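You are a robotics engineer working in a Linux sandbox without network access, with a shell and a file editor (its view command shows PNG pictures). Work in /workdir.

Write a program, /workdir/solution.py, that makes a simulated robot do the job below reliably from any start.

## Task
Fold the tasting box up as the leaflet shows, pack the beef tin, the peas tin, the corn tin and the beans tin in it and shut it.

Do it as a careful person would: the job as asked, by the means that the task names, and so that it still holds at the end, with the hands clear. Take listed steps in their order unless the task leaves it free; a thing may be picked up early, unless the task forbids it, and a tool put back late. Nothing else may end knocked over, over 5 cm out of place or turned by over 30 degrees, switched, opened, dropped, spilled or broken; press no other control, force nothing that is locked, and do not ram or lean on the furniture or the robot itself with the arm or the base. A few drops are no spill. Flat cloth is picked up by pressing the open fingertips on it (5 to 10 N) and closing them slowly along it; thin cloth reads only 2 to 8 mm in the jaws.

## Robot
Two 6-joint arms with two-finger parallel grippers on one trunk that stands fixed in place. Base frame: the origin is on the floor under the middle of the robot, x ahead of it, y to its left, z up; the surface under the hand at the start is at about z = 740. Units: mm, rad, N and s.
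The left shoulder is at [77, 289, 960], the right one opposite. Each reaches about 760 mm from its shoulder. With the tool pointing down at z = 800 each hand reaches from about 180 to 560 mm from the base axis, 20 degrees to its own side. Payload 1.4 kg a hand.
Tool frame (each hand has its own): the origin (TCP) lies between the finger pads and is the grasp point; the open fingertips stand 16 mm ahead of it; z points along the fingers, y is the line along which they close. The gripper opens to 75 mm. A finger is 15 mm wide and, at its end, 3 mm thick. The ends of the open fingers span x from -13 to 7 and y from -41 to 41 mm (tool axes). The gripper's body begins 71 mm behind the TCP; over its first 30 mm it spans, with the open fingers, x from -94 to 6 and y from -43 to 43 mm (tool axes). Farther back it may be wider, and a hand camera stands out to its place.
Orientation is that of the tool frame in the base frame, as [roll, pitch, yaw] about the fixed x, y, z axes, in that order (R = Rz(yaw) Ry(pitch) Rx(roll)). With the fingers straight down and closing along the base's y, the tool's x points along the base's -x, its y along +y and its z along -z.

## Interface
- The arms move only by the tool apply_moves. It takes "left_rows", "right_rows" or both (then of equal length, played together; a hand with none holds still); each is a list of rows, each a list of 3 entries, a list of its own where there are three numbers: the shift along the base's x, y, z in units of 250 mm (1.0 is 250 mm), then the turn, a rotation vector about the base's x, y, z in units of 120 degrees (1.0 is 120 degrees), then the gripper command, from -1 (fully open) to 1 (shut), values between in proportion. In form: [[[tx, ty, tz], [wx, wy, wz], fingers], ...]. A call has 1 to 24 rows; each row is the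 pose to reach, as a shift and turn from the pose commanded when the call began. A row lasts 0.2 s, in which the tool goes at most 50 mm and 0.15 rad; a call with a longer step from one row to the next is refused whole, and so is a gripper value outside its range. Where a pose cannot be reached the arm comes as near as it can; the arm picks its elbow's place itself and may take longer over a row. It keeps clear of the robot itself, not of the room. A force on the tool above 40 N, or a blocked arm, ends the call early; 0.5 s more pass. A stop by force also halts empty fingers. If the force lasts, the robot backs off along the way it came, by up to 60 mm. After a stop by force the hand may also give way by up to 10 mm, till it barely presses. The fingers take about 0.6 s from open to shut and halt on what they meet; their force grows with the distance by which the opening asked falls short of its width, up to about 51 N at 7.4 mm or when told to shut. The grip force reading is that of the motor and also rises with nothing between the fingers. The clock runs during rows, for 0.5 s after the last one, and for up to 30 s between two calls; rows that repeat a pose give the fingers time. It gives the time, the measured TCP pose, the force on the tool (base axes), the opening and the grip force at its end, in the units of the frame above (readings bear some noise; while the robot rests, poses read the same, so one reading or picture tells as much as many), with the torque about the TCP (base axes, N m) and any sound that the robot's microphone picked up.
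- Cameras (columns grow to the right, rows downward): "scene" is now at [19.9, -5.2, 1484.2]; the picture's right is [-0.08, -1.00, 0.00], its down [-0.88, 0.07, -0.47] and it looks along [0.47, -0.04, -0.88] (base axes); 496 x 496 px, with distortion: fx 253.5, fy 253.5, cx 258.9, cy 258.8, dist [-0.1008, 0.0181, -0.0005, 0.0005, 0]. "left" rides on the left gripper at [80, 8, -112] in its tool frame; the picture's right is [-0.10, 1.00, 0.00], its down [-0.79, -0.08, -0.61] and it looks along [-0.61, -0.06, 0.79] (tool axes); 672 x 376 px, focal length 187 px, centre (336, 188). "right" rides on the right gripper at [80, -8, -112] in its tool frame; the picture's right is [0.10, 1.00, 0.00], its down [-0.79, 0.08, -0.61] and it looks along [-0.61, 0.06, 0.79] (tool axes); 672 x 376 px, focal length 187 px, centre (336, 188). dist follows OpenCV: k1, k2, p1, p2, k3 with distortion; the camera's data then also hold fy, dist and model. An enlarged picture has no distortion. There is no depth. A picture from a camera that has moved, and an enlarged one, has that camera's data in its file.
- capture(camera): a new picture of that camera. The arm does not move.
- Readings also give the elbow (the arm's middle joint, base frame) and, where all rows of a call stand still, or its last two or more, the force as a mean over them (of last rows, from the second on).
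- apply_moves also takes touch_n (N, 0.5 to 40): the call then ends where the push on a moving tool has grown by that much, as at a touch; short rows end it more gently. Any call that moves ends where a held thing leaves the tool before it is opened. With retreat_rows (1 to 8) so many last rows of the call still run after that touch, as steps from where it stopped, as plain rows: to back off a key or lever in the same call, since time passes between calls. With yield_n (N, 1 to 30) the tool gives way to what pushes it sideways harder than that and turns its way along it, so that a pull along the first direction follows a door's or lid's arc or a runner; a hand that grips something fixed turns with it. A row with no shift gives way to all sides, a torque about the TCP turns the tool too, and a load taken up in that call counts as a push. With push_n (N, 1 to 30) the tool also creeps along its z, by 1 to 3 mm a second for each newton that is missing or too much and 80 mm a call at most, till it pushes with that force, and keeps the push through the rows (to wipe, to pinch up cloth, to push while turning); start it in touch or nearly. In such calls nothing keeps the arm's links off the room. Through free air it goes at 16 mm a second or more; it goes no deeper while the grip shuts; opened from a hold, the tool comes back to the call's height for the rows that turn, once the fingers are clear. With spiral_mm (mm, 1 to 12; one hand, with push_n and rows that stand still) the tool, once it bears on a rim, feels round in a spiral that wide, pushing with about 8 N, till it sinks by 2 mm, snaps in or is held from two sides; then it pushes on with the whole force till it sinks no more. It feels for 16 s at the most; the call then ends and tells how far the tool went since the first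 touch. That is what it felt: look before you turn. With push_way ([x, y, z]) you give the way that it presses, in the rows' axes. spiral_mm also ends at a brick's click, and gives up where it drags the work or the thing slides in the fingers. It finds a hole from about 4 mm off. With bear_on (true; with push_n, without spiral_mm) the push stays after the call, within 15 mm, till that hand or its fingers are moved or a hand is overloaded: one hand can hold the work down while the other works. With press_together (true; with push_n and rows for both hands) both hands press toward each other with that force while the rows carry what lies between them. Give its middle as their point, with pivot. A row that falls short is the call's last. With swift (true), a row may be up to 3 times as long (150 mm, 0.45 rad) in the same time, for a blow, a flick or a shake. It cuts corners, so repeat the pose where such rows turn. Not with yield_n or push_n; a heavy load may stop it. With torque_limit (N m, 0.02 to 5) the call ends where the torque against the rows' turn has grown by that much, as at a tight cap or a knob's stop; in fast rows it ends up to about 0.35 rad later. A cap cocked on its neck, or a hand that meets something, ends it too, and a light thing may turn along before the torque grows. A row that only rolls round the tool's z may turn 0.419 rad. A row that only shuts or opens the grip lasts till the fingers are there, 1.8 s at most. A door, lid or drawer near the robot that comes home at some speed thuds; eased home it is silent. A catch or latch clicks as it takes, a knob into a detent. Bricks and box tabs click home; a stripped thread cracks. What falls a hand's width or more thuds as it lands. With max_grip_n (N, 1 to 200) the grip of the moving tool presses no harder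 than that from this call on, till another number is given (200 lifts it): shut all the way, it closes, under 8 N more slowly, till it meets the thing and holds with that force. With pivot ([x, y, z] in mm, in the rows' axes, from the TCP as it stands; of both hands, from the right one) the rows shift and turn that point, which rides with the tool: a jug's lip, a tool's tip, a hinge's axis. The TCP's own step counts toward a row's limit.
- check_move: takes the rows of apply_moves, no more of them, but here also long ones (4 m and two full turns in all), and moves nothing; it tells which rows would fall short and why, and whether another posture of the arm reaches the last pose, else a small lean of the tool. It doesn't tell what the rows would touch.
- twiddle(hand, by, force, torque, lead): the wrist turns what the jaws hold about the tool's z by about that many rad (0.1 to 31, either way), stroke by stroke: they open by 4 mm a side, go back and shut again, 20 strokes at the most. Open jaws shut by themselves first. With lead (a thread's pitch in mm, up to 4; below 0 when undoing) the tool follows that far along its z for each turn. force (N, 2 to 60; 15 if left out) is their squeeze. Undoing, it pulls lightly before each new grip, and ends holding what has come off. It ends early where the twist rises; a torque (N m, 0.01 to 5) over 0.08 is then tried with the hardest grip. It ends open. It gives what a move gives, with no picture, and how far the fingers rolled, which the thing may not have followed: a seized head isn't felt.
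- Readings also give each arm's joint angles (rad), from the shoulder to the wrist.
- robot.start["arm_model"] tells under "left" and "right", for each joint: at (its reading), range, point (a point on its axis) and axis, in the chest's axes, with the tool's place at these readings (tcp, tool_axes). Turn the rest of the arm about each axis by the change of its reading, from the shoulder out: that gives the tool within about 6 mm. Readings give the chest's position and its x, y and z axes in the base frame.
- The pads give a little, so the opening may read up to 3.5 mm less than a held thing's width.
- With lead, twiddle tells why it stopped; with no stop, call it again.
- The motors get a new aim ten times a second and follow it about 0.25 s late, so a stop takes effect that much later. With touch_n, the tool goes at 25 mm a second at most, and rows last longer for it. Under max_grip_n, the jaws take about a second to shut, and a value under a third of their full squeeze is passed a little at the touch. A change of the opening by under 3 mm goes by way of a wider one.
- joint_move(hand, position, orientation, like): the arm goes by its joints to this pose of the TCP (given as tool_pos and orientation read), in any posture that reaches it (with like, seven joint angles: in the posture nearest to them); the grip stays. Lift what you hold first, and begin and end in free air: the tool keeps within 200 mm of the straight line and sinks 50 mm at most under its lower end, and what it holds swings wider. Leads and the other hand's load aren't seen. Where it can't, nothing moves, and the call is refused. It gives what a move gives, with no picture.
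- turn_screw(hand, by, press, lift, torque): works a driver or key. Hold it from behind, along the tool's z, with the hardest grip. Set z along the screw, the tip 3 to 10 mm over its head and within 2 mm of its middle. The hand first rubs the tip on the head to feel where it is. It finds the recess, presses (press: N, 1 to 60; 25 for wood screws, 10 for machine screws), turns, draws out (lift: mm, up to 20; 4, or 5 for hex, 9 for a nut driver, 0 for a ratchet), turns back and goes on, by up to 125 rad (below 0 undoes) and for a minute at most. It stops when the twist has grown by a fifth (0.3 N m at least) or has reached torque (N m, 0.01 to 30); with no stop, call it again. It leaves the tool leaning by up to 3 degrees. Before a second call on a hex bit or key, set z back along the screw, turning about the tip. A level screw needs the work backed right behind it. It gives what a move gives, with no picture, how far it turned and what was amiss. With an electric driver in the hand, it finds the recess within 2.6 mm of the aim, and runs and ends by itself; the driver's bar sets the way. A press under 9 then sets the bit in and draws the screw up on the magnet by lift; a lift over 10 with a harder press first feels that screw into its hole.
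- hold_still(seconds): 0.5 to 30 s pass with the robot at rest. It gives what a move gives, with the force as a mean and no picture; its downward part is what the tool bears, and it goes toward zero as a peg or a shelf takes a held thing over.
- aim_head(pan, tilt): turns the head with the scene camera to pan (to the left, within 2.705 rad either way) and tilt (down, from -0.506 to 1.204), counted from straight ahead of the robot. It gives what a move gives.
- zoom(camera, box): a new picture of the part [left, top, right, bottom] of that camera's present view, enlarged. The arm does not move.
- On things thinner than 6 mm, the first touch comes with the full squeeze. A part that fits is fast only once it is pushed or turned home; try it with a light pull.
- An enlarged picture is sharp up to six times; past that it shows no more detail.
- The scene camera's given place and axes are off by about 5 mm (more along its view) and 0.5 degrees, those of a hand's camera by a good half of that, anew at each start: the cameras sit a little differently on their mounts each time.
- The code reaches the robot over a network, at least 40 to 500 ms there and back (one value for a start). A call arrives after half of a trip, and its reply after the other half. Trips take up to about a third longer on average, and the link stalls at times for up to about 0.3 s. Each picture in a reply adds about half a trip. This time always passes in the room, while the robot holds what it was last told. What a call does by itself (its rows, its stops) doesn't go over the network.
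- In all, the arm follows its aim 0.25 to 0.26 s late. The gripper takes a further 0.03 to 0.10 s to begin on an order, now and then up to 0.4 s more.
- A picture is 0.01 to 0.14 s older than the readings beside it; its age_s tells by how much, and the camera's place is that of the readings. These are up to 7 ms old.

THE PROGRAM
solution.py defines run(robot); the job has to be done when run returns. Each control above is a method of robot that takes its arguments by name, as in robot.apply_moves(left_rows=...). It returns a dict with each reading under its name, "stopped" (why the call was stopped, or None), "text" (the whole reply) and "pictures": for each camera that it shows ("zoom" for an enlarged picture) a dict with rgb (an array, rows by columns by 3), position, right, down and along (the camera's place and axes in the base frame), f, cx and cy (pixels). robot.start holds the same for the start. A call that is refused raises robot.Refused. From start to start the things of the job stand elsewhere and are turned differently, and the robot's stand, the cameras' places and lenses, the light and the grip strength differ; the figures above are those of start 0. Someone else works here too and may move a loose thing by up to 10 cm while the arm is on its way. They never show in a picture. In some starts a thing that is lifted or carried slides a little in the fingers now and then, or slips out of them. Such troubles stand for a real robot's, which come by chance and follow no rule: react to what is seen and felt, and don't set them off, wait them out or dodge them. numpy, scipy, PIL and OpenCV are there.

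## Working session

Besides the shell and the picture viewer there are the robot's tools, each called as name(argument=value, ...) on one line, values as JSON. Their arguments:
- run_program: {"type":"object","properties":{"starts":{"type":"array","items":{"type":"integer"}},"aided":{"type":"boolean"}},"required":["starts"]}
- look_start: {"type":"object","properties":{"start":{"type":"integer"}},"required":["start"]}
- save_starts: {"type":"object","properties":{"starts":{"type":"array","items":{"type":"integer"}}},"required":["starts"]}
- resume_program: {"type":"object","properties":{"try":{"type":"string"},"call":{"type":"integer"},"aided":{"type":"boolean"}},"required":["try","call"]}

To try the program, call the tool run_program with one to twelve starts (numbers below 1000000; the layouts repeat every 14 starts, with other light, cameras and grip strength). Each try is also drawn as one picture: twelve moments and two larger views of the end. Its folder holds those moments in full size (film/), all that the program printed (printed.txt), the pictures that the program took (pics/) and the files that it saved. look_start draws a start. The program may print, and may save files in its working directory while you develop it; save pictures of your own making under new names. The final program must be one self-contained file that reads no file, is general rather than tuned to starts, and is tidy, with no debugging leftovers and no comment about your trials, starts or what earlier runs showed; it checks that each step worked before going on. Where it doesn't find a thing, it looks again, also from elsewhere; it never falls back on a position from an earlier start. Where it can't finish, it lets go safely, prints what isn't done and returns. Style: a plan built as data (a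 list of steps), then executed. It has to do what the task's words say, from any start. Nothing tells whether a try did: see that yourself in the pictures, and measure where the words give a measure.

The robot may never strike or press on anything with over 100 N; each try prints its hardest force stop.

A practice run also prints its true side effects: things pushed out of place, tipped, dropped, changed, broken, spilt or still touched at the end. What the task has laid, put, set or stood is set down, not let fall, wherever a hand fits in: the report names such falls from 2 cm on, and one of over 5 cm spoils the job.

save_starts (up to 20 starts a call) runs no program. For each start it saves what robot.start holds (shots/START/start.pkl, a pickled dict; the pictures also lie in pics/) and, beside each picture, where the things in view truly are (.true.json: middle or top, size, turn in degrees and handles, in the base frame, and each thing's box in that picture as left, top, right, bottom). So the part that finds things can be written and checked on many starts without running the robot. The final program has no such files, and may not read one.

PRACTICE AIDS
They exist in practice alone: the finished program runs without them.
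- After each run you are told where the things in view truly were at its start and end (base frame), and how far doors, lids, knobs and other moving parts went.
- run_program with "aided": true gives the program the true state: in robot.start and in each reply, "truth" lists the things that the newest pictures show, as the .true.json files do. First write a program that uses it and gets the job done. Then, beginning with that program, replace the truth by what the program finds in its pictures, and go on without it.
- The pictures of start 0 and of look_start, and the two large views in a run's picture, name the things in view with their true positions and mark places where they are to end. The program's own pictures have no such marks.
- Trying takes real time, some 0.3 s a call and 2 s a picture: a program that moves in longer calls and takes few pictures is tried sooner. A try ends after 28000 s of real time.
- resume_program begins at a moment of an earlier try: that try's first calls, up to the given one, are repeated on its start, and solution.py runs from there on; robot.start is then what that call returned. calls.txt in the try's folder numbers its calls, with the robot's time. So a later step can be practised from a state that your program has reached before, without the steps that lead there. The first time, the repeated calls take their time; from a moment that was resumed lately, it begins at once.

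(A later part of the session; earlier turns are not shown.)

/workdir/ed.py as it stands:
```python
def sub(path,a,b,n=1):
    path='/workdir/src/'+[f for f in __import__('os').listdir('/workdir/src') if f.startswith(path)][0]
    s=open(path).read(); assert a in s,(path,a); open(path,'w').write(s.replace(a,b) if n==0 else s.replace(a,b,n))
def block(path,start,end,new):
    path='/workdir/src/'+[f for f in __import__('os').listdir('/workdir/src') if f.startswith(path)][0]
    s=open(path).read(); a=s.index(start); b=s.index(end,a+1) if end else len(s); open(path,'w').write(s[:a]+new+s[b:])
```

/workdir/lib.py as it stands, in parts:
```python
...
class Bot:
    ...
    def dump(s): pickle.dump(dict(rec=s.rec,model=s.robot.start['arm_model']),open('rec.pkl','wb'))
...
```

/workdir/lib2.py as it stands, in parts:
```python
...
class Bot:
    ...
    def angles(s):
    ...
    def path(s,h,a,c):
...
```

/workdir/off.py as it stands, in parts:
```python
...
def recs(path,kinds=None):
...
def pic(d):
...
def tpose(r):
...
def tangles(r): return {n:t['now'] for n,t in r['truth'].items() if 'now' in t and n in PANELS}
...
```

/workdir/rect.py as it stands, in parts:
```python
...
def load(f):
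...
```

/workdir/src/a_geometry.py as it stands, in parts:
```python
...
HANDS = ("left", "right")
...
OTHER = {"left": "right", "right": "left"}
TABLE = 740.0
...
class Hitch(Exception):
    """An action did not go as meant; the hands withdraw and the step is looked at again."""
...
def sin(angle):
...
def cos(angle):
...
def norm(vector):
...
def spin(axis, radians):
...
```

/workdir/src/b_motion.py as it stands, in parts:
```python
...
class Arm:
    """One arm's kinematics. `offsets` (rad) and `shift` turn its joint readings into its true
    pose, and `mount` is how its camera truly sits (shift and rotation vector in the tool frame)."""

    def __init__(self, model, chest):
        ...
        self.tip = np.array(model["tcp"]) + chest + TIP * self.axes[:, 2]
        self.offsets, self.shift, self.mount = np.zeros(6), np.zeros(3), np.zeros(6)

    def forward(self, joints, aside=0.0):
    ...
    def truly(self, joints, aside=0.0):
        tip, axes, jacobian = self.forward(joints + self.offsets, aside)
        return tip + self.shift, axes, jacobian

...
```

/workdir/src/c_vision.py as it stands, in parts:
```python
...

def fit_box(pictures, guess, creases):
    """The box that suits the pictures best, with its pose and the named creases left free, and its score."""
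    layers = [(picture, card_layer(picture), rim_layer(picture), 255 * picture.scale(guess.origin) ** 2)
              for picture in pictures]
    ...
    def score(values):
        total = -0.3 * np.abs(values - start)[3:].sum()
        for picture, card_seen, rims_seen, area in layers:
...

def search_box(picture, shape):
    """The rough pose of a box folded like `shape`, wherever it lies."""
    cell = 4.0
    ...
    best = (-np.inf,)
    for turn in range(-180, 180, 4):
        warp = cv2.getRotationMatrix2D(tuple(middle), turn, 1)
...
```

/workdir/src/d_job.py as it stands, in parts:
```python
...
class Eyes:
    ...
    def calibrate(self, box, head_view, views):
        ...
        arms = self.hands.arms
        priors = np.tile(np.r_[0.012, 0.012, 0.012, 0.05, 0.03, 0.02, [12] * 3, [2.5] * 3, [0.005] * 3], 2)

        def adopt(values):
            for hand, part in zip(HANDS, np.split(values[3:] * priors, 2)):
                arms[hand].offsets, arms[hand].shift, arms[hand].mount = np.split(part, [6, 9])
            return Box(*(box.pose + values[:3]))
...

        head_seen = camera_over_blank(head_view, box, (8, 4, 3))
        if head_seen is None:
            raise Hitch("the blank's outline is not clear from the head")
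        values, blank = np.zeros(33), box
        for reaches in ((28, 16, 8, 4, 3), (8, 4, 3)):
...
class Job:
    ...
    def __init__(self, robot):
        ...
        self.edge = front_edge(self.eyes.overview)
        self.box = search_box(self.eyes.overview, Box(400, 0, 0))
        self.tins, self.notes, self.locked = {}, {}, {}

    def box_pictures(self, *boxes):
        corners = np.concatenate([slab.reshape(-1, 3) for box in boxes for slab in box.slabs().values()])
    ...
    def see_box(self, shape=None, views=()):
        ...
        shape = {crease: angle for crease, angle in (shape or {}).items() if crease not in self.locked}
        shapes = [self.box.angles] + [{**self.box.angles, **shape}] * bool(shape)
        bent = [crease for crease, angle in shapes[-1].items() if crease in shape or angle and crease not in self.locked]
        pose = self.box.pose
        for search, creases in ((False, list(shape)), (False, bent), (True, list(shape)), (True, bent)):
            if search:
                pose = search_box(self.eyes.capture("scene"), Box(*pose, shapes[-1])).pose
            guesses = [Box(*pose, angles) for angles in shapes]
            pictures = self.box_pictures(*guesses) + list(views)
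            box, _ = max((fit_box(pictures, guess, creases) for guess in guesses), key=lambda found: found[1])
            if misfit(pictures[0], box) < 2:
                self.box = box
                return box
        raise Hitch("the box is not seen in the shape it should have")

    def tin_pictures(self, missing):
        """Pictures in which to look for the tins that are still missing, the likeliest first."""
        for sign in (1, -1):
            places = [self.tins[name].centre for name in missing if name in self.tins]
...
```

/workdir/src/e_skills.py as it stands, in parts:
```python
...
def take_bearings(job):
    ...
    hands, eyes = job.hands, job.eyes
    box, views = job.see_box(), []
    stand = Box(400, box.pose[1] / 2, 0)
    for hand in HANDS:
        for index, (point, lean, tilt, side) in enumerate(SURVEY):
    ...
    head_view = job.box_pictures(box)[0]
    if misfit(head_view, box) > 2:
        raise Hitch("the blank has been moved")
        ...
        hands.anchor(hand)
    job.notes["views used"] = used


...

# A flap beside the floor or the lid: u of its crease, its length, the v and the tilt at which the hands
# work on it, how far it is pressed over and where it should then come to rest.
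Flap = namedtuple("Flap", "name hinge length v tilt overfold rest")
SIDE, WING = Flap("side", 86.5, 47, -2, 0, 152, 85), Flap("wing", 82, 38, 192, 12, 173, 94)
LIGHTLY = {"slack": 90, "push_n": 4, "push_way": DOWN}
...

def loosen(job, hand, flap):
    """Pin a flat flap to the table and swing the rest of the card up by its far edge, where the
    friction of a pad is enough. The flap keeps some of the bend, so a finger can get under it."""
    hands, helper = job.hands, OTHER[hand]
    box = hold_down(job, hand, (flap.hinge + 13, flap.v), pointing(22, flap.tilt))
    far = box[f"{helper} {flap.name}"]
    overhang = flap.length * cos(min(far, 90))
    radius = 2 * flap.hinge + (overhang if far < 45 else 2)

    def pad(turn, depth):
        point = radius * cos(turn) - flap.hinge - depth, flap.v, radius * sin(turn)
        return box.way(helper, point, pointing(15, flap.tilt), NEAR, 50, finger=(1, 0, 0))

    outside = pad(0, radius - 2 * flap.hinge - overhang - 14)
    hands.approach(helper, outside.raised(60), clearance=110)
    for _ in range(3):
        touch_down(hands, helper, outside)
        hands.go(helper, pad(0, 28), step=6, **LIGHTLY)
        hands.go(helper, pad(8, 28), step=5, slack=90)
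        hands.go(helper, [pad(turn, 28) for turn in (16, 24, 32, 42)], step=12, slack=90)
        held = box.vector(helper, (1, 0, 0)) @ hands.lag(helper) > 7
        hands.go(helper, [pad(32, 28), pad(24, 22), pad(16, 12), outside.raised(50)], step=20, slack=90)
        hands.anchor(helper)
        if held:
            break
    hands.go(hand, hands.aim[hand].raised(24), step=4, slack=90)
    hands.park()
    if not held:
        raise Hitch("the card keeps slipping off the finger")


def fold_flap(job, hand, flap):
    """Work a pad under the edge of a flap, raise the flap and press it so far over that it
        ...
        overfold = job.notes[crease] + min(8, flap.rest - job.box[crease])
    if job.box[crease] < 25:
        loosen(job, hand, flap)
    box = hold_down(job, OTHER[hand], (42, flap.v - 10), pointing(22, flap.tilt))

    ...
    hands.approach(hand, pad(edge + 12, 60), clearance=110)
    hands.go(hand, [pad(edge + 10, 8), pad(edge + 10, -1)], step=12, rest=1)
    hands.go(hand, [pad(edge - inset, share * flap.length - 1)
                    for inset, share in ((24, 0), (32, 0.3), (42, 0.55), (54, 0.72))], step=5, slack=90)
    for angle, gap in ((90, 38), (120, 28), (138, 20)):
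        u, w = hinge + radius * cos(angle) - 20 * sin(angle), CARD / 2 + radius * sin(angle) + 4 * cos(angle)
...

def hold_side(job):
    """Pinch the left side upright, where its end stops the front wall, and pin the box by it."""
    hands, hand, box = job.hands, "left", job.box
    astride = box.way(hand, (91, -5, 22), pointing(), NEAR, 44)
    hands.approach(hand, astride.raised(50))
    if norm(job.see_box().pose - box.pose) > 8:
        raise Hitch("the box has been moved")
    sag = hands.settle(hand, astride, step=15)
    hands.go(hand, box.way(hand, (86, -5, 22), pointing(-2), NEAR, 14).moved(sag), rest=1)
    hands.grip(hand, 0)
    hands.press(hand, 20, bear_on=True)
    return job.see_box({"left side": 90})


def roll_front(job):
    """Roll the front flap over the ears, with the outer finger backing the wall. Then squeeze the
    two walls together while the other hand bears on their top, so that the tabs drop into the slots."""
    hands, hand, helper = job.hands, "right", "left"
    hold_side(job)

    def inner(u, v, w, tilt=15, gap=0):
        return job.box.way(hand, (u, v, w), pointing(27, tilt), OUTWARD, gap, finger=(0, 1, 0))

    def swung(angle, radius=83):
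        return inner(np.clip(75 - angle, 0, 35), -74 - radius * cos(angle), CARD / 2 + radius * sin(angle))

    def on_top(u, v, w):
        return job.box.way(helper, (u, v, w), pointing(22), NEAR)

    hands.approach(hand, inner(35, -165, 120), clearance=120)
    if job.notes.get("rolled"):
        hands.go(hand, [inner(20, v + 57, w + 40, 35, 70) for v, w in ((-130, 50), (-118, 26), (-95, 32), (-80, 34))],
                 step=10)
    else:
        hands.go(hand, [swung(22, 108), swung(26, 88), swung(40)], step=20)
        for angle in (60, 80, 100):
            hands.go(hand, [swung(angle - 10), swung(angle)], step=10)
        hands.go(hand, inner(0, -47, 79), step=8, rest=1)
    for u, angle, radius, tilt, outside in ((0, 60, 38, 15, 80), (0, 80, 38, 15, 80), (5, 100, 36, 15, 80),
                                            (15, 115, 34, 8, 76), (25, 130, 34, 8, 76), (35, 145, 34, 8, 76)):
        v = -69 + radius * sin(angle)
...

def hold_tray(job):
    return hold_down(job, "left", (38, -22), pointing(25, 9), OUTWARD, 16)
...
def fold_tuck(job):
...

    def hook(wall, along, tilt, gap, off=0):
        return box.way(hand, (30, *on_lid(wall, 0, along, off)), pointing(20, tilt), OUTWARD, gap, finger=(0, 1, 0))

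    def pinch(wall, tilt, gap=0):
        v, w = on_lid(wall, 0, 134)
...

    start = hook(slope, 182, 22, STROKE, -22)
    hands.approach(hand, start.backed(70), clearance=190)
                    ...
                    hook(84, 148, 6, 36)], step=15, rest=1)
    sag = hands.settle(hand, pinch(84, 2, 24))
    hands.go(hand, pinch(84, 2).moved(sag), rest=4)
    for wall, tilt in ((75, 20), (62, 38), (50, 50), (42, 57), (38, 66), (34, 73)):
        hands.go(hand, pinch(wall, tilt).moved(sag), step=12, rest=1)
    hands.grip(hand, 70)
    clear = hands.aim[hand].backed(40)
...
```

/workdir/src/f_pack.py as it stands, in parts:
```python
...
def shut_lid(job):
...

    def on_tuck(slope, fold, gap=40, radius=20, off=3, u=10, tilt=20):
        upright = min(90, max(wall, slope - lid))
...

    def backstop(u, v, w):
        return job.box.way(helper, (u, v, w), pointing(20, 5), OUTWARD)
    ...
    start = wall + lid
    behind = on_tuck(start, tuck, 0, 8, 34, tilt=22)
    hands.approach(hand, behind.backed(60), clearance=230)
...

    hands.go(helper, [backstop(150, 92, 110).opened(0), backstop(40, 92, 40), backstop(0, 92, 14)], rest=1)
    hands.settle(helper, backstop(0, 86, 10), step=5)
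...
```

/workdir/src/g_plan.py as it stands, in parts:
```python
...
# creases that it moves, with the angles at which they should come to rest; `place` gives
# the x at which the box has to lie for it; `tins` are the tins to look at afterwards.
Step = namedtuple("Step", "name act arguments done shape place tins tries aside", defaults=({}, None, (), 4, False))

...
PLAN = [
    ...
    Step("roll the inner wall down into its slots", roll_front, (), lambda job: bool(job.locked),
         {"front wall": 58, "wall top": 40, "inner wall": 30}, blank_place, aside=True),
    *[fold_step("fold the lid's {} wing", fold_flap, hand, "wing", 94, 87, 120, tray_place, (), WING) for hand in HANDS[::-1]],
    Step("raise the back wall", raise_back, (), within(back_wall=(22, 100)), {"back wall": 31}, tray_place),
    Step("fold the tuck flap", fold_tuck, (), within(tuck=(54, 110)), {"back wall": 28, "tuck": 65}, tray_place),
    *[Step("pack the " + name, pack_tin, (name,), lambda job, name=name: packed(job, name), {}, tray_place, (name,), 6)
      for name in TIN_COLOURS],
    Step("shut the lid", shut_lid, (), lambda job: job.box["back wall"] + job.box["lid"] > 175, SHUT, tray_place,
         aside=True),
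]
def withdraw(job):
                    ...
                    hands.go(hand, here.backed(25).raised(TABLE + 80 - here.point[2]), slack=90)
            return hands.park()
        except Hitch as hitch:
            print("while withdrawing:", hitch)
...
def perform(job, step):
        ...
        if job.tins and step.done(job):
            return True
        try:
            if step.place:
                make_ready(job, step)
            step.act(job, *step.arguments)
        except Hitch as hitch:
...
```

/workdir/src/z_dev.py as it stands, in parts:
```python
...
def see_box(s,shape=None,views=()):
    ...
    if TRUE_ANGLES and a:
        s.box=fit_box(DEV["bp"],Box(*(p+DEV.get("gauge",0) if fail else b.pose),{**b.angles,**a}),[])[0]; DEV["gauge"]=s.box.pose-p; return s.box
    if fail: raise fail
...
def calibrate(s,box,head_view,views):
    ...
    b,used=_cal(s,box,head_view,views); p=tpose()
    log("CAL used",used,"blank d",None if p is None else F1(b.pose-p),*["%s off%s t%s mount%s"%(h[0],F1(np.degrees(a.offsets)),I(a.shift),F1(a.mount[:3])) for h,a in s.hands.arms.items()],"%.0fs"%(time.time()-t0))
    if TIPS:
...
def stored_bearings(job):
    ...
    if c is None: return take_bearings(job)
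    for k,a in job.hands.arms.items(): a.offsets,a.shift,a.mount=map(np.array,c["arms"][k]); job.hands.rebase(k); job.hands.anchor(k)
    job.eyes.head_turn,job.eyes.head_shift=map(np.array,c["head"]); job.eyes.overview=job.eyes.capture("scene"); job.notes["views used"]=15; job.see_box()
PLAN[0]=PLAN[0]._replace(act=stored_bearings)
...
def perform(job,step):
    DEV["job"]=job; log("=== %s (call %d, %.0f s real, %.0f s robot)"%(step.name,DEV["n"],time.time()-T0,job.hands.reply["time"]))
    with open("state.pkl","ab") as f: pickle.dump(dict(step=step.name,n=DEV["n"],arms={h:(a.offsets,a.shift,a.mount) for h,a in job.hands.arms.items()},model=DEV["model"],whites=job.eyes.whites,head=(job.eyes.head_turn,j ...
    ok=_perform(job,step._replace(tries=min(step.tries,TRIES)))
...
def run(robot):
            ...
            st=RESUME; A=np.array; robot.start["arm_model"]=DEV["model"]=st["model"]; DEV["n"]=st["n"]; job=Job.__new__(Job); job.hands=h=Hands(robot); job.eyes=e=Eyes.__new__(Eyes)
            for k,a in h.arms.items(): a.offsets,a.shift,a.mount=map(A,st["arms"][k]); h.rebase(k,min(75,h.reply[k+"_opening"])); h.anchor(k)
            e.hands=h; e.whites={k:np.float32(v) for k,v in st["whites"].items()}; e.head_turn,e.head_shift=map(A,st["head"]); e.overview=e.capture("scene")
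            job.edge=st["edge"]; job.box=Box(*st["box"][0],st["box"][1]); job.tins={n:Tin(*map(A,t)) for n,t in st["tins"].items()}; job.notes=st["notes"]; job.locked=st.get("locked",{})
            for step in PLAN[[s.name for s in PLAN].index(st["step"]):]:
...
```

```bash
cd /workdir; cat > c1.py <<'E'
from off import *
C=pickle.load(open('data/cals.pkl','rb')); out={}
for f in sorted(glob.glob('data/rec062_*.pkl')):
    r=recs(f,['cal'])[0]; s=int(f.split('_')[1][:-4])
    c=C[str([round(x,2) for x in r['model']['left']['at']+r['model']['right']['at']])]
    arms={h:Arm(r['model'][h],np.array(r['chest'])) for h in HANDS}
    for h,a in arms.items(): a.offsets,a.shift,a.mount=map(np.array,c['arms'][h])
    e=Eyes.__new__(Eyes); e.hands=type('H',(),{'arms':arms})
    hv=pic(r['pics'][0]); T,S=map(np.array,c['head']); hv.position=T@hv.position+S; hv.axes=T@hv.axes
    blank=fit_box([hv],Box(*r['box']),[])[0]; sights=[]
    for d,(h,fix,j,read) in zip(r['pics'][1:],r['views']):
        p=pic(d); p.fixing,p.joints,p.read=fix,j,Way(*read); p.position,p.axes=e.hand_camera(h,p)
        seen=camera_over_blank(p,blank,(16,8,4,3,3))
        if seen is not None: sights.append((h,fix,j,read,seen))
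    out[s]=dict(model=r['model'],chest=r['chest'],blank=blank.pose,true=tpose(r),sights=sights); print(s,len(sights),blank.pose-tpose(r))
pickle.dump(out,open('data/sights2.pkl','wb'))
E
python3 c1.py; python3 -c "
import pickle;st=pickle.load(open('/workdir/shots/0/start.pkl','rb'));print(st['arm_model']['right'])"
```

```text
0 29 [1.5 3.2 0.6]
10 30 [-0.2 -1.2 -0.1]
3 30 [-11.8   3.    0.2]
5 30 [-4.   0.5  0. ]
9 29 [-1.5 -0.8 -0.6]
{'at': [0.38205, 0.38397, 0.0, 1.47219, 1.28875, 1.56277, 0.3749], 'range': [[-2.58309, 3.01942], [-1.53589, 2.05949], [0.0, 0.0], [0.03491, 3.05433], [-1.53589, 1.53589], [0.03491, 3.10669], [-2.05949, 2.05949]], 'point': [[60.0, -300.0, -40.9], [78.5, -292.5, 0.0], [78.5, -292.5, 0.0], [170.3, -255.6, 244.8], [404.1, -161.7, 233.3], [440.6, -147.1, 159.2], [403.7, -161.6, 124.0]], 'axis': [[0.0, 0.0, 1.0], [-0.3729, 0.9279, 0.0], [0.0, 0.0, 0.0], [-0.3729, 0.9279, 0.0], [-0.3729, 0.9279, 0.0], [-0.9279, -0.3729, 0.0034], [-0.0061, 0.0062, -1.0]], 'slides': [False, False, False, False, False, False, False], 'tcp': [358.9, -161.1, -6.7], 'tool_axes': [[-1.0, -0.0072, 0.0061], [-0.0072, 1.0, 0.0062], [-0.0061, 0.0062, -1.0]]}
```

```bash
cd /workdir; cat > c2.py <<'E'
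from off import *
import sys
D=pickle.load(open('data/sights2.pkl','rb'))
def grav(arm,q):
    # torque about each joint from point masses at the elbow, the wrist and the hand
    turn, shift, P, A = np.eye(3), np.zeros(3), [], []
    for point, direction, angle in zip(arm.points, arm.directions, q - arm.rest):
        P.append(turn @ point + shift); A.append(turn @ direction); step = spin(A[-1], angle)
        turn, shift = step @ turn, P[-1] + step @ (shift - P[-1])
    hand=turn@(arm.tip-140*arm.axes[:,2]-30*arm.axes[:,0])+shift
    M=[(2,1.2,P[2],1),(3,.9,P[3],2),(4,.4,P[4],3),(5,1.0,hand,5)]
    return np.array([sum(m*np.cross(p-P[i],[0,0,-9.8e-3])@A[i] for _,m,p,last in M if i<=last) for i in range(6)])
def fit(d,h,use):
    arm=Arm(d['model'][h],np.array(d['chest'])); S=[s for s in d['sights'] if s[0]==h]; G=[grav(arm,s[2]) for s in S]
    dq=[np.zeros(6)]+[np.sign(b[2]-a[2]) for a,b in zip(S,S[1:])]
    pri={'off':[.1]*6,'mount':[2.5]*3+[.005]*3,'blank':[.3,.3,.3]}
    allp={'shift':[12]*3,'grav':[.01]*6,'play':[.01]*6,'gsign':[.01]*6,'link':[3]*9,'free':[30]*3+[.1]*3,'gain':[.02]*6,'scale':[.01]}
    pri.update({k:allp[k] for k in use if k in allp}); 
    if 'tight' in use: pri['off']=[.012]*3+[.05,.03,.02]
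    keys=list(pri); cuts=np.cumsum([len(pri[k]) for k in keys])[:-1]; sc=np.concatenate([pri[k] for k in keys]); pts=arm.points.copy()
    def res(x,show=False):
        p=dict(zip(keys,np.split(x*sc,cuts))); blank=Box(*(d['true']+p['blank'])); out=[]
        for (_,fix,j,read,seen),g,s in zip(S,G,dq):
            read=Way(*read); arm.points=pts; t0,a0,_=arm.forward(j)
            q=j+p['off']+p.get('grav',0)*g+p.get('play',0)*s+p.get('gsign',0)*np.tanh(g/.1)+p.get('gain',0)*(j-arm.rest)
            if 'link' in p: arm.points=pts.copy(); arm.points[1:4]+=p['link'].reshape(3,3)
            t1,a1,_=arm.forward(q); tip=read.point+t1-t0+p.get('shift',0); ax=a1@a0.T@read.axes
            m=p['mount']+p.get('free',0); T=matrix_of(m[3:]); pos=tip+ax@(T@fix[0]+m[:3]); A=ax@T@fix[1]
            turn=blank.axes@seen[1]@A.T; lever=read.point-pos
            out.append(np.r_[blank.origin+blank.axes@seen[0]*(1+p.get('scale',0))+turn@lever-pos-lever,150*rotvec(turn)])
        if show: return p,np.array(out)
        return np.r_[np.concatenate(out)/.6,x]
    r=least_squares(res,np.zeros(len(sc)),loss='soft_l1',f_scale=2,max_nfev=20); return res(r.x,True)
if __name__=='__main__':
  for use in [u.split(',') for u in sys.argv[1:]]:
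    print('==',use); rms=[]
    for s,d in D.items():
        for h in HANDS:
            p,o=fit(d,h,use); rms.append([np.sqrt((o[:,:3]**2).mean()),np.sqrt((o[:,3:]**2).mean())])
            if 'v' in use: print(s,h[0],'%.2f %.2f'%tuple(rms[-1]),*['%s%s'%(k,np.degrees(v)*(10 if k=='grav' else 1) if k in('off','grav','play','gsign','gain') else v*(100 if k=='scale' else 1)) for k,v in p.items() if k not in('mount','blank')])
    print('   mean rms',np.round(np.mean(rms,axis=0),2).tolist())
E
time python3 c2.py v tight,shift shift,v grav,v play link free gain scale
```

```text
== ['v']
0 l 1.17 0.57 off[ 0.7 -0.   0.7 -1.5  1.9  0.7]
0 r 1.08 0.67 off[ 0.2 -0.8  1.5 -5.1 -0.3 -0.9]
10 l 1.80 0.68 off[ 0.2  0.9 -0.6  0.8  1.8  0.1]
10 r 1.08 0.51 off[ 0.4  0.9 -0.7  0.5  1.6  1.8]
3 l 1.55 0.67 off[-0.  -0.9  2.2 -4.7 -1.5 -0.2]
3 r 2.35 0.70 off[-2.4  1.8 -1.   4.  -1.6  0.8]
5 l 1.29 0.54 off[-0.5  1.1 -0.7  1.  -0.3  2.1]
5 r 1.08 0.65 off[ 0.5 -0.4  1.4 -2.2  0.9  0.1]
9 l 1.61 0.69 off[-0.4 -0.9  1.9 -4.4 -2.  -1.5]
9 r 1.06 0.64 off[-0.3  0.3  0.6 -1.4 -0.8  0.6]
   mean rms [1.41, 0.63]
== ['tight', 'shift']
   mean rms [1.15, 0.62]
== ['shift', 'v']
0 l 1.14 0.56 off[ 0.6 -0.2  0.5 -1.2  2.   0.7] shift[-1.  -0.9 -2.7]
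0 r 0.94 0.65 off[-0.3 -0.3  0.6 -4.7 -0.3 -0.8] shift[-18.5   2.    0.5]
10 l 1.19 0.70 off[ 0.  -0.5  0.2  1.6  1.9  0. ] shift[ 4.1 -4.9 -8.8]
10 r 0.87 0.51 off[ 0.5  0.1 -0.8  1.3  1.7  1.8] shift[ 1.8  1.1 -6.5]
3 l 1.29 0.65 off[-0.5 -0.6  0.3 -3.3 -1.3  0. ] shift[-13.8   1.2  -4.4]
3 r 1.52 0.70 off[-0.7 -0.2 -0.   5.3 -1.6  0.5] shift[ 18.4  -0.3 -13.1]
5 l 1.32 0.52 off[-0.1  1.  -0.9  1.2 -0.2  2.2] shift[ 1.6  2.2 -1.8]
5 r 0.94 0.61 off[-0.2 -0.6  0.4 -1.2  0.9  0.2] shift[-6.   3.7 -6. ]
9 l 1.40 0.68 off[-0.9 -0.7  0.2 -3.  -1.9 -1.3] shift[-14.   -1.3  -5.6]
9 r 0.90 0.57 off[ 0.2  0.2 -0.5 -0.3 -0.7  0.9] shift[ 0.7 -4.7 -6.6]
   mean rms [1.15, 0.61]
== ['grav', 'v']
0 l 1.05 0.52 off[ 0.7  0.2 -0.9 -1.7  1.9  0.7] grav[-0.  -0.4  3.5  1.7  6.4  0.7]
0 r 0.91 0.66 off[ 0.4 -2.   0.4 -5.3 -0.3 -0.8] grav[ 0.   0.4  3.7 -0.4  9.3  2.2]
10 l 1.59 0.66 off[ 0.2  2.1 -2.8  0.6  1.8  0.1] grav[ 0.  -1.2  4.4  1.6  2.5  0.7]
10 r 0.92 0.46 off[ 0.4  1.4 -2.7  0.4  1.6  1.9] grav[ 0.  -0.7  4.1  2.2  6.   3.1]
3 l 1.39 0.71 off[-0.  -1.   0.1 -4.9 -1.4 -0. ] grav[-0.  -0.4  5.1 -1.6  9.6  1.2]
3 r 2.10 0.74 off[-2.3  3.9 -3.4  4.  -1.7  0.8] grav[ 0.  -1.8  3.9  3.6  4.6 -0.9]
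5 l 1.25 0.49 off[-0.5  1.  -1.9  0.9 -0.3  2.1] grav[ 0.  -0.1  2.5  3.1  0.3  3.2]
5 r 0.94 0.58 off[ 0.5 -0.3 -0.8 -2.5  0.9  0.2] grav[ 0.  -0.5  4.9 -0.3  2.9  3.1]
9 l 1.25 0.77 off[-0.3 -0.6 -1.5 -4.7 -2.  -1.3] grav[ 0.  -0.7  7.5 -2.6  8.1  2.7]
9 r 0.98 0.59 off[-0.3  0.8 -1.2 -1.6 -0.8  0.7] grav[-0.  -0.6  3.9 -0.4  4.7  1. ]
   mean rms [1.24, 0.62]
== ['play']
   mean rms [1.27, 0.59]
== ['link']
   mean rms [1.19, 0.6]
== ['free']
   mean rms [1.41, 0.64]
== ['gain']
   mean rms [1.06, 0.73]
== ['scale']
   mean rms [1.19, 0.63]
real	3m53.280s
user	3m53.286s
sys	0m0.128s
```

```bash
cd /workdir; (python3 c2.py shift,grav,v shift,gsign > /tmp/a.txt &) ; python3 c2.py shift,scale,v shift,play,v; sleep 5; cat /tmp/a.txt
```

```text
== ['shift', 'scale', 'v']
0 l 1.01 0.57 off[ 0.6 -0.1  0.6 -1.4  1.9  0.7] shift[-2.   0.3 -1. ] scale[0.9]
0 r 0.67 0.63 off[-0.3  0.1  0.1 -4.7 -0.3 -0.7] shift[-21.3   0.1   3.2] scale[1.3]
10 l 0.94 0.68 off[ 0.1 -0.4  0.1  1.4  1.9  0. ] shift[ 3.3 -3.3 -6.2] scale[1.3]
10 r 0.78 0.49 off[ 0.6  0.2 -0.8  1.2  1.7  1.9] shift[ 1.4 -0.8 -4.7] scale[0.8]
3 l 1.09 0.67 off[-0.4 -0.2  0.  -3.4 -1.4  0.1] shift[-14.6   3.2  -1.3] scale[1.2]
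3 r 1.22 0.69 off[-0.7 -0.1  0.2  4.9 -1.6  0.6] shift[18.9 -2.3 -9.9] scale[1.4]
5 l 1.30 0.51 off[-0.1  1.  -0.9  1.2 -0.3  2.2] shift[ 1.4  2.9 -0.8] scale[0.6]
5 r 0.76 0.58 off[-0.2 -0.4  0.3 -1.3  0.9  0.3] shift[-6.9  1.8 -3.5] scale[1.1]
9 l 1.07 0.67 off[-0.8 -0.1 -0.5 -3.1 -1.9 -1.2] shift[-17.7   1.1  -1.3] scale[1.7]
9 r 0.82 0.57 off[ 0.2  0.2 -0.4 -0.5 -0.7  0.9] shift[ 0.1 -6.  -4.8] scale[0.7]
   mean rms [0.97, 0.61]
== ['shift', 'play', 'v']
0 l 0.86 0.49 off[ 0.6 -0.2  0.5 -1.2  1.9  0.7] shift[-1.3 -0.7 -2.2] play[-0.2 -0.1 -0.1 -0.1 -0.2 -0.1]
0 r 0.83 0.59 off[-0.3 -0.4  0.8 -4.9 -0.3 -0.8] shift[-18.6   2.    1.6] play[-0.1 -0.1 -0.2 -0.2 -0.1 -0.1]
10 l 1.14 0.59 off[ 0.1 -0.5  0.1  1.6  1.9  0. ] shift[ 3.6 -4.6 -8.7] play[-0.1 -0.1 -0.1 -0.1 -0.  -0.2]
10 r 0.86 0.44 off[ 0.5  0.3 -0.9  1.2  1.6  1.8] shift[ 1.1  0.5 -4.9] play[-0.  -0.   0.  -0.1 -0.1 -0.1]
3 l 1.21 0.64 off[-0.6 -0.7  0.8 -3.6 -1.4 -0. ] shift[-13.6   0.7  -2.5] play[-0.  -0.1 -0.2 -0.2 -0.1 -0. ]
3 r 1.36 0.65 off[-0.7 -0.2 -0.1  5.3 -1.6  0.5] shift[ 18.1  -0.3 -12. ] play[-0.1  0.  -0.  -0.2 -0.1 -0.1]
5 l 1.28 0.45 off[-0.1  1.1 -1.1  1.2 -0.3  2.2] shift[ 1.1  2.9 -0.8] play[-0.1 -0.1 -0.  -0.1 -0.  -0.1]
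5 r 0.87 0.54 off[-0.2 -0.4  0.2 -1.2  0.9  0.3] shift[-6.5  3.  -5.6] play[-0.1 -0.  -0.  -0.1 -0.1 -0.2]
9 l 1.32 0.67 off[-0.9 -0.8  0.5 -3.2 -1.9 -1.3] shift[-14.   -1.6  -4.4] play[-0.  -0.1 -0.2 -0.2 -0.1 -0.1]
9 r 0.86 0.53 off[ 0.2  0.  -0.4 -0.3 -0.7  0.8] shift[ 0.5 -4.3 -6.6] play[-0.  -0.1 -0.1 -0.1 -0.1  0. ]
   mean rms [1.06, 0.56]
```

```bash
sleep 45; cat /tmp/a.txt
```

```text
== ['shift', 'grav', 'v']
0 l 1.04 0.53 off[ 0.6  0.3 -0.9 -1.8  1.9  0.7] shift[-0.4 -1.   0.6] grav[-0.  -0.5  3.9  1.4  7.   0.8]
0 r 0.74 0.62 off[-0.3 -1.1 -0.4 -4.9 -0.3 -0.8] shift[-17.1   2.4   0.3] grav[0.  0.2 3.  0.7 7.8 1.3]
10 l 1.05 0.66 off[ 0.  -1.6 -0.4  1.5  1.8  0. ] shift[ 5.7 -5.7 -9.6] grav[-0.   0.3  2.3  1.8  2.4  1.6]
10 r 0.77 0.45 off[ 0.6 -1.1 -1.3  1.3  1.7  1.9] shift[ 3.2  1.6 -8.1] grav[0.  0.4 2.  2.6 5.1 3.3]
3 l 1.17 0.68 off[-0.5 -0.3 -1.  -3.9 -1.4  0.1] shift[-12.9   1.1  -1.9] grav[-0.  -0.4  3.6 -0.3  5.6 -0.3]
3 r 1.42 0.63 off[-0.7 -0.8 -0.6  4.9 -1.6  0.5] shift[ 19.4   0.3 -12.3] grav[-0.   0.1  2.2  4.2  5.4  0.3]
5 l 1.25 0.48 off[-0.1  0.7 -1.7  1.  -0.3  2.1] shift[ 2.3  1.7 -0.9] grav[-0.  -0.   2.4  3.   0.4  3.3]
5 r 0.80 0.58 off[-0.2 -2.2  0.3 -0.9  1.   0.2] shift[-4.2  4.7 -9. ] grav[ 0.   0.7  1.2  1.4 -0.6  2.7]
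9 l 1.13 0.73 off[-0.9 -0.5 -2.  -3.7 -1.9 -1.3] shift[-12.9  -1.5  -2.7] grav[-0.  -0.5  5.7 -0.5  3.9  1.6]
9 r 0.86 0.57 off[ 0.2 -0.3 -0.8 -0.4 -0.7  0.9] shift[ 1.  -4.6 -7. ] grav[ 0.   0.2  0.8  3.   1.7 -0.2]
   mean rms [1.02, 0.59]
== ['shift', 'gsign']
   mean rms [1.14, 0.59]
```

```bash
cd /workdir; cat > /tmp/p1.py <<'E'
import sys; sys.path.insert(0,'/workdir')
from ed import *
# arm model: stretch
sub('b','''    """One arm's kinematics. `offsets` (rad) and `shift` turn its joint readings into its true
    pose, and `mount` is how its camera truly sits (shift and rotation vector in the tool frame)."""''',
'''    """One arm's kinematics. `offsets` (rad), `shift` and `stretch` turn its joint readings into its
    true pose, and `mount` is how its camera truly sits (shift and rotation vector in the tool frame)."""''')
sub('b','''        self.offsets, self.shift, self.mount = np.zeros(6), np.zeros(3), np.zeros(6)
''','''        self.adopt(np.zeros(16))

    def adopt(self, errors):
        self.offsets, self.shift, self.stretch, self.mount = np.split(errors, [6, 9, 10])
''')
sub('b','return tip + self.shift, axes, jacobian','return tip + self.shift + self.stretch * (tip - (400, 0, TABLE)), axes, jacobian')
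sub('d','[12] * 3, [2.5] * 3','[12] * 3, 0.012, [2.5] * 3')
sub('d','arms[hand].offsets, arms[hand].shift, arms[hand].mount = np.split(part, [6, 9])','arms[hand].adopt(part)')
sub('d','np.zeros(33), box','np.zeros(3 + len(priors)), box')
sub('d','camera_over_blank(head_view, box, (8, 4, 3))','camera_over_blank(head_view, box, (16, 8, 4, 3))')
sub('z','"%s off%s t%s mount%s"%(h[0],F1(np.degrees(a.offsets)),I(a.shift),F1(a.mount[:3]))','"%s off%s t%s s%.1f"%(h[0],F1(np.degrees(a.offsets)),I(a.shift),100*a.stretch[0])')
sub('z','a.offsets,a.shift,a.mount=map(np.array,c["arms"][k])','a.adopt(np.concatenate(c["arms"][k]))')
sub('z','{h:(a.offsets,a.shift,a.mount) for','{h:(a.offsets,a.shift,a.stretch,a.mount) for')
sub('z','a.offsets,a.shift,a.mount=map(A,st["arms"][k])','a.adopt(np.concatenate(st["arms"][k]))')
sub('z','job.notes["views used"]=15; job.see_box()','job.notes["views used"]=15; job.tolerance=2; job.see_box()')
sub('z','job.edge=st["edge"];','job.edge=st["edge"]; job.tolerance=2;')

# vision
block('c','def fit_box(','    layers = [','''def fit_box(pictures, guess, prices):
    """The box that suits the pictures best, and its score. Its pose is free, and so are the
    creases in `prices`, each at that price for a degree off the guess."""
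    creases = list(prices)
''')
sub('c','total = -0.3 * np.abs(values - start)[3:].sum()','total = -np.dot(list(prices.values()), np.abs(values - start)[3:])')
sub('c','''def search_box(picture, shape):
    """The rough pose of a box folded like `shape`, wherever it lies."""''','''def search_box(picture, shape, sweep):
    """The rough pose of a box like `shape`, wherever it lies, turned from that by up to `sweep`."""''')
sub('c','range(-180, 180, 4)','range(-sweep, sweep + 1, 4)')
sub('d','search_box(self.eyes.overview, Box(400, 0, 0))','search_box(self.eyes.overview, Box(400, 0, 0), 180)')
sub('d','''        self.tins, self.notes, self.locked = {}, {}, {}
''','''        self.tins, self.notes, self.locked = {}, {}, {}
        self.tolerance = 6
''')
block('d','        shapes = [self.box.angles] + [{','    def tin_pictures','''        shapes = [self.box.angles] + [{**self.box.angles, **shape}] * bool(shape)
        moved = dict.fromkeys(shape, 0.5)
        bent = {crease: 5 for crease, angle in self.box.angles.items() if angle and crease not in self.locked}
        for prices in (moved, {**bent, **moved}):
            for search in (False, True):
                guesses = [Box(*self.box.pose, angles) for angles in shapes]
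                if search:
                    overview = self.eyes.capture("scene")
                    guesses = [search_box(overview, guess, 60) for guess in guesses]
                pictures = self.box_pictures(*guesses) + list(views)
                box, _ = max((fit_box(pictures, guess, prices) for guess in guesses), key=lambda found: found[1])
                if misfit(pictures[0], box) < self.tolerance:
                    self.box = box
                    return box
        raise Hitch("the box is not seen in the shape it should have")

''')
sub('z','Box(*(p+DEV.get("gauge",0) if fail else b.pose),{**b.angles,**a}),[])','Box(*(p+DEV.get("gauge",0) if fail else b.pose),{**b.angles,**a}),{})')

# bearings
sub('e','''    box, views = job.see_box(), []
''','''    box, views = job.see_box(), []
    first = misfit(job.box_pictures(box)[0], box)
''')
sub('e','if misfit(head_view, box) > 2:','if misfit(head_view, box) > first + 1:')
sub('e','''    job.notes["views used"] = used
''','''    job.notes["views used"], job.tolerance = used, 2
''')

# loosen
block('e','def loosen(job, hand, flap):','def fold_flap','''def loosen(job, hand, flap):
    """Pin a flat flap to the table and swing the rest of the card up by its far edge, where the
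    friction of a pad is enough. The flap keeps some of the bend, so a finger can get under it.
    Tells whether the card stayed on the pad."""
    hands, helper = job.hands, OTHER[hand]
    box = hold_down(job, hand, (flap.hinge + 13, flap.v), pointing(22, flap.tilt))
    far = box[f"{helper} {flap.name}"]
    overhang = flap.length * cos(min(far, 90))
    radius = 2 * flap.hinge + (overhang if far < 45 else 2)

    def pad(turn, depth):
        point = radius * cos(turn) - flap.hinge - depth, flap.v, radius * sin(turn)
        return box.way(helper, point, pointing(15, flap.tilt), NEAR, 50, finger=(1, 0, 0))

    outside = pad(0, radius - 2 * flap.hinge - overhang - 14)
    hands.approach(helper, outside.raised(60), clearance=110)
    touch_down(hands, helper, outside)
    hands.go(helper, pad(0, 28), step=6, **LIGHTLY)
    hands.go(helper, pad(8, 28), step=5, slack=90)
    hands.go(helper, [pad(turn, 28) for turn in (16, 24, 32, 42)], step=12, slack=90)
    held = box.vector(helper, (1, 0, 0)) @ hands.lag(helper) > 5
    hands.go(helper, [pad(flap.swing, 28), pad(42, 28)], step=12, slack=90)
    hands.go(helper, [pad(32, 28), pad(24, 22), pad(16, 12), outside.raised(50)], step=20, slack=90)
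    hands.go(hand, hands.aim[hand].raised(24), step=4, slack=90)
    hands.park()
    job.see_box()
    return held


''')
sub('e','''# A flap beside the floor or the lid: u of its crease, its length, the v and the tilt at which the hands
# work on it, how far it is pressed over and where it should then come to rest.
Flap = namedtuple("Flap", "name hinge length v tilt overfold rest")
SIDE, WING = Flap("side", 86.5, 47, -2, 0, 152, 85), Flap("wing", 82, 38, 192, 12, 173, 94)''',
'''# A flap beside the floor or the lid: u of its crease, its length, the v and the tilt at which the hands work
# on it, how far it is bent to loosen it, how far it is pressed over and where it should then come to rest.
Flap = namedtuple("Flap", "name hinge length v tilt swing overfold rest")
SIDE, WING = Flap("side", 86.5, 47, -2, 0, 45, 152, 85), Flap("wing", 82, 38, 192, 12, 51, 173, 94)''')
sub('e','''    if job.box[crease] < 25:
        loosen(job, hand, flap)
''','''    if job.box[crease] < 25 and not any(loosen(job, hand, flap) for _ in range(3)):
        print(f"the card keeps slipping off the finger as the {crease} is loosened")
''')
sub('e','''    hands.go(hand, [pad(edge + 10, 8), pad(edge + 10, -1)], step=12, rest=1)
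    hands.go(hand, [pad(edge - inset, share * flap.length - 1)
                    for inset, share in ((24, 0), (32, 0.3), (42, 0.55), (54, 0.72))], step=5, slack=90)
''','''    touch_down(hands, hand, pad(edge + 10, 0))
    hands.go(hand, pad(edge - 24, 0), step=5, **LIGHTLY)
    hands.go(hand, [pad(edge - inset, share * flap.length) for inset, share in ((32, 0.3), (42, 0.55), (54, 0.72))],
             step=5, slack=90)
''')

# roll
block('e','def hold_side(job):','def hold_tray','''def hold_side(job):
    """Pinch the left side as it leans, and pin the box by it."""
    hands, hand, box = job.hands, "left", job.box
    astride = box.way(hand, (93, -5, 22), pointing(18), NEAR, 44)
    hands.approach(hand, astride.backed(55))
    if norm(job.see_box().pose - box.pose) > 8:
        raise Hitch("the box has been moved")
    sag = hands.settle(hand, astride, step=15)
    hands.go(hand, astride.opened(14).moved(sag), rest=1)
    hands.grip(hand, 0)
    hands.press(hand, 20, bear_on=True)
    job.see_box()


def straighten_side(job):
    """Turn the pinched side upright, where its end stops the front wall."""
    hands, hand = job.hands, "left"
    upright = job.box.way(hand, (0, 0, 0), pointing(-2), NEAR).axes
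    hands.go(hand, Way(hands.aim[hand].point + job.box.vector(hand, (-8, 0, 0)), upright),
             step=1.5, rest=1, slack=90, push_n=12, push_way=DOWN)
    hands.press(hand, 20, bear_on=True)


def roll_front(job):
    """Roll the front flap over the ears, with the outer finger backing the wall. Then squeeze the
    two walls together while the other hand bears on their top, so that the tabs drop into the slots."""
    hands, hand, helper = job.hands, "right", "left"
    hold_side(job)

    def inner(v, w, tilt=15, gap=0):
        return job.box.way(hand, (30, v, w), pointing(27, tilt), OUTWARD, gap, finger=(0, 1, 0))

    def swung(angle, radius=83):
        return inner(-74 - radius * cos(angle), CARD / 2 + radius * sin(angle))

    def on_top(w):
        return job.box.way(helper, (63, -68, w), pointing(22), NEAR)

    hands.approach(hand, inner(-165, 120), clearance=120)
    if job.notes.get("rolled"):
        straighten_side(job)
        hands.go(hand, [inner(v + 57, w + 40, 35, 70) for v, w in ((-130, 50), (-118, 26), (-95, 32), (-80, 34))], step=10)
    else:
        hands.go(hand, [swung(17, 108), swung(21, 88), swung(30), swung(40)], step=20)
        hands.go(hand, [swung(50), swung(60), swung(70)], step=10)
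        straighten_side(job)
        for angle in (85, 100):
            hands.go(hand, [swung(angle - 8), swung(angle)], step=10)
        hands.go(hand, inner(-47, 79), step=8, rest=1)
        if job.box.axes[:, 1] @ hands.lag(hand) > -3:
            raise Hitch("the finger has missed the front flap")
    for angle, radius, tilt, outside in ((60, 38, 15, 80), (80, 38, 15, 80), (100, 36, 15, 80),
                                         (115, 34, 8, 76), (130, 34, 8, 76), (145, 34, 8, 76)):
        v = -69 + radius * sin(angle)
        hands.go(hand, inner(v, 48 + radius * cos(angle), tilt, v + outside), step=8, rest=1)
    job.notes["rolled"] = True

    hands.go(helper, hands.aim[helper].raised(3), step=4, slack=90)
    hands.grip(helper, 30)
    hands.lift(helper, 65)
    job.box.angles.update(TRAY)
    job.see_box()
    hands.go(helper, on_top(80))
    hands.settle(helper, on_top(60), step=10)
    hands.heard.clear()
    for force, w in ((12, 4), (18, 2), (22, 6), (22, 0)):
        hands.press(helper, force, bear_on=True)
        hands.go(hand, inner(-49, w, -2, 30), step=4, rest=1)
        for gap in (18, 12, 8, 4, 0):
            hands.go(hand, inner(-70 + gap / 2, w, -2, gap), rest=1)
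        hands.grip(hand, 30)
        if "click" in " ".join(hands.heard):
            break
    hands.go(hand, hands.aim[hand].moved(job.box.vector(hand, (25, 0, 60))))
    hands.press(helper, 20)
    if "click" in " ".join(hands.heard):
        job.locked = TRAY


''')

# tuck
block('e','    def hook(wall, along','    def pinch(wall, tilt','''    def hook(wall, push, lean, tilt, gap):
        v, w = on_lid(wall, 0, 175)
        point = 30, v + 26 * sin(tilt) - push, w - 26
        return box.way(hand, point, pointing(lean, tilt), OUTWARD, gap, finger=(0, 1, 0))

''')
block('e','    start = hook(slope, 182','    sag = hands.settle(hand, pinch(84','''    start = hook(slope, -16, 32, 16, STROKE)
    hands.approach(hand, start.backed(70), clearance=190)
    hands.settle(hand, start)
    hands.go(hand, [hook(*stage) for stage in ((slope, 10, 32, 16, STROKE), (max(42, slope), 14, 28, 18, STROKE),
                                               (55, 9, 22, 18, 70), (70, 5, 20, 14, 55), (84, 2, 20, 6, 36))],
             step=15, rest=1)
''')
sub('e','''    hands.go(hand, pinch(84, 2).moved(sag), rest=4)
''','''    hands.go(hand, pinch(84, 2).moved(sag), rest=4)
    if hands.reading(hand).gap < 1:
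        raise Hitch("the finger has missed the lid's end")
''')

# shut
block('f','    def on_tuck(slope','    def backstop','''    def on_tuck(slope, fold, finger=-1, gap=40, radius=20, off=3, u=10, lean=22, tilt=20):
        upright = min(90, max(wall, slope - lid))
        v, w = on_lid(upright, slope - upright, 136)
        way = slope + fold
        point = u, v + radius * cos(way) + off * sin(way), w + radius * sin(way) - off * cos(way)
        return job.box.way(hand, point, pointing(lean, tilt), OUTWARD, gap, finger=(0, finger, 0))

''')
block('f','    behind = on_tuck(','    hands.go(helper, [backstop','''    behind = on_tuck(start, tuck, 1, STROKE, 12, 34, lean=30, tilt=12)
    hands.approach(hand, behind.backed(70), clearance=230)
    sag = hands.settle(hand, behind) * (0, 0, 1)
    hands.go(hand, on_tuck(start + 4, tuck, 1, STROKE, 14, 6, lean=30, tilt=12).moved(sag), step=10, rest=1)
    for slope, finger, gap, tilt in ((50, 1, STROKE, 12), (65, 1, STROKE, 14), (80, 1, STROKE, 17), (95, 1, 70, 20),
                                     (110, 1, 60, 20), (125, 1, 40, 20), (140, 1, 0, 20), (152, -1, 40, 20)):
        if slope > start + 8:
            hands.go(hand, on_tuck(slope, tuck + 10, finger, gap, tilt=tilt).moved(sag), step=10, rest=1)
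        if slope > start + 8 and slope in (80, 110, 152):
            seen = job.see_box({"back wall": min(90, slope - 10), "lid": max(10, slope - 90)})
            if seen["back wall"] + seen["lid"] < slope - 22:
                raise Hitch("the lid has slipped off the finger")

''')

# plan
sub('g','''# the x at which the box has to lie for it; `tins` are the tins to look at afterwards.
Step = namedtuple("Step", "name act arguments done shape place tins tries aside", defaults=({}, None, (), 4, False))''',
'''# the x at which the box has to lie for it; `tins` are the tins to look at afterwards, and
# `aside` asks for a look from the side as well. The steps in `needs` have to hold at each try.
Step = namedtuple("Step", "name act arguments done shape place tins tries aside needs",
                  defaults=({}, None, (), 4, False, ()))''')
sub('g','''blank_place, aside=True),''','''blank_place, aside=True,
         needs=("raise the front wall",)),''')
sub('g','''{"back wall": 28, "tuck": 65}, tray_place),''','''{"back wall": 28, "tuck": 65}, tray_place,
         needs=("raise the back wall",)),''')
sub('g','''SHUT, tray_place,
         aside=True),''','''SHUT, tray_place,
         aside=True, needs=("fold the tuck flap",)),''')
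sub('g','''    for _ in range(3):
        try:
            for hand in HANDS[::-1]:''','''    for groups in ([HANDS], [["right"], ["left"]], [["left"], ["right"]]):
        try:
            for hand in HANDS[::-1]:''')
sub('g','''            return hands.park()
''','''            for group in groups:
                hands.park(group)
            return
''')
sub('g','''            return True
        try:
            if step.place:''','''            return True
        if not all(perform(job, earlier) for earlier in PLAN if earlier.name in step.needs):
            return False
        try:
            if step.place:''')
E
python3 /tmp/p1.py && rm data/cals.pkl && ./mk.py && python3 - <<'E'
from off import *
# see_box offline on recorded looks: fit with the new prices
import time
for s in (5,10):
    for r in recs(f'data/r069/{s}.pkl',['box']):
        if r['n'] in (484,447):
            ps=[pic(d) for d in r['pics']]; b0=Box(*r['before'][0],r['before'][1]); moved=dict.fromkeys(r['shape'],.5); bent={c:5 for c,a in b0.angles.items() if a}
            b,_=fit_box(ps,b0,{**bent,**moved}); t=tangles(r); print(s,b.pose-tpose(r),{c:(round(b[c]),round(t.get(c,-1))) for c in bent},misfit(ps[0],b))
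            print(fit_box(ps,b0,{})[0].pose-tpose(r))
E
```

```text
5 [-5.2  0.2  0.4] {'front wall': (36, 34), 'left side': (96, 90), 'left front ear': (69, 86), 'left back ear': (92, 91), 'right side': (74, 73), 'right front ear': (60, 69), 'right back ear': (90, 91)} 0.41140639318635114
[-18.   -4.    0.8]
10 [-0.8 -0.5  0.1] {'front wall': (18, 14), 'left side': (110, 89), 'left front ear': (82, 78), 'left back ear': (91, 91), 'right side': (72, 71), 'right front ear': (68, 67), 'right back ear': (92, 93)} 0.2891237640640982
[-30.   -7.   -0.4]
```

```bash
cd /workdir; python3 - <<'E'
from ed import *
sub('e','''    hands.press(hand, 20, bear_on=True)
    job.see_box()


def straighten''','''    hands.press(hand, 20, bear_on=True)
    job.see_box({"front wall": box["front wall"]})


def straighten''')
E
./mk.py CHECK=True TRIES=3
```

```text
(no output)
```

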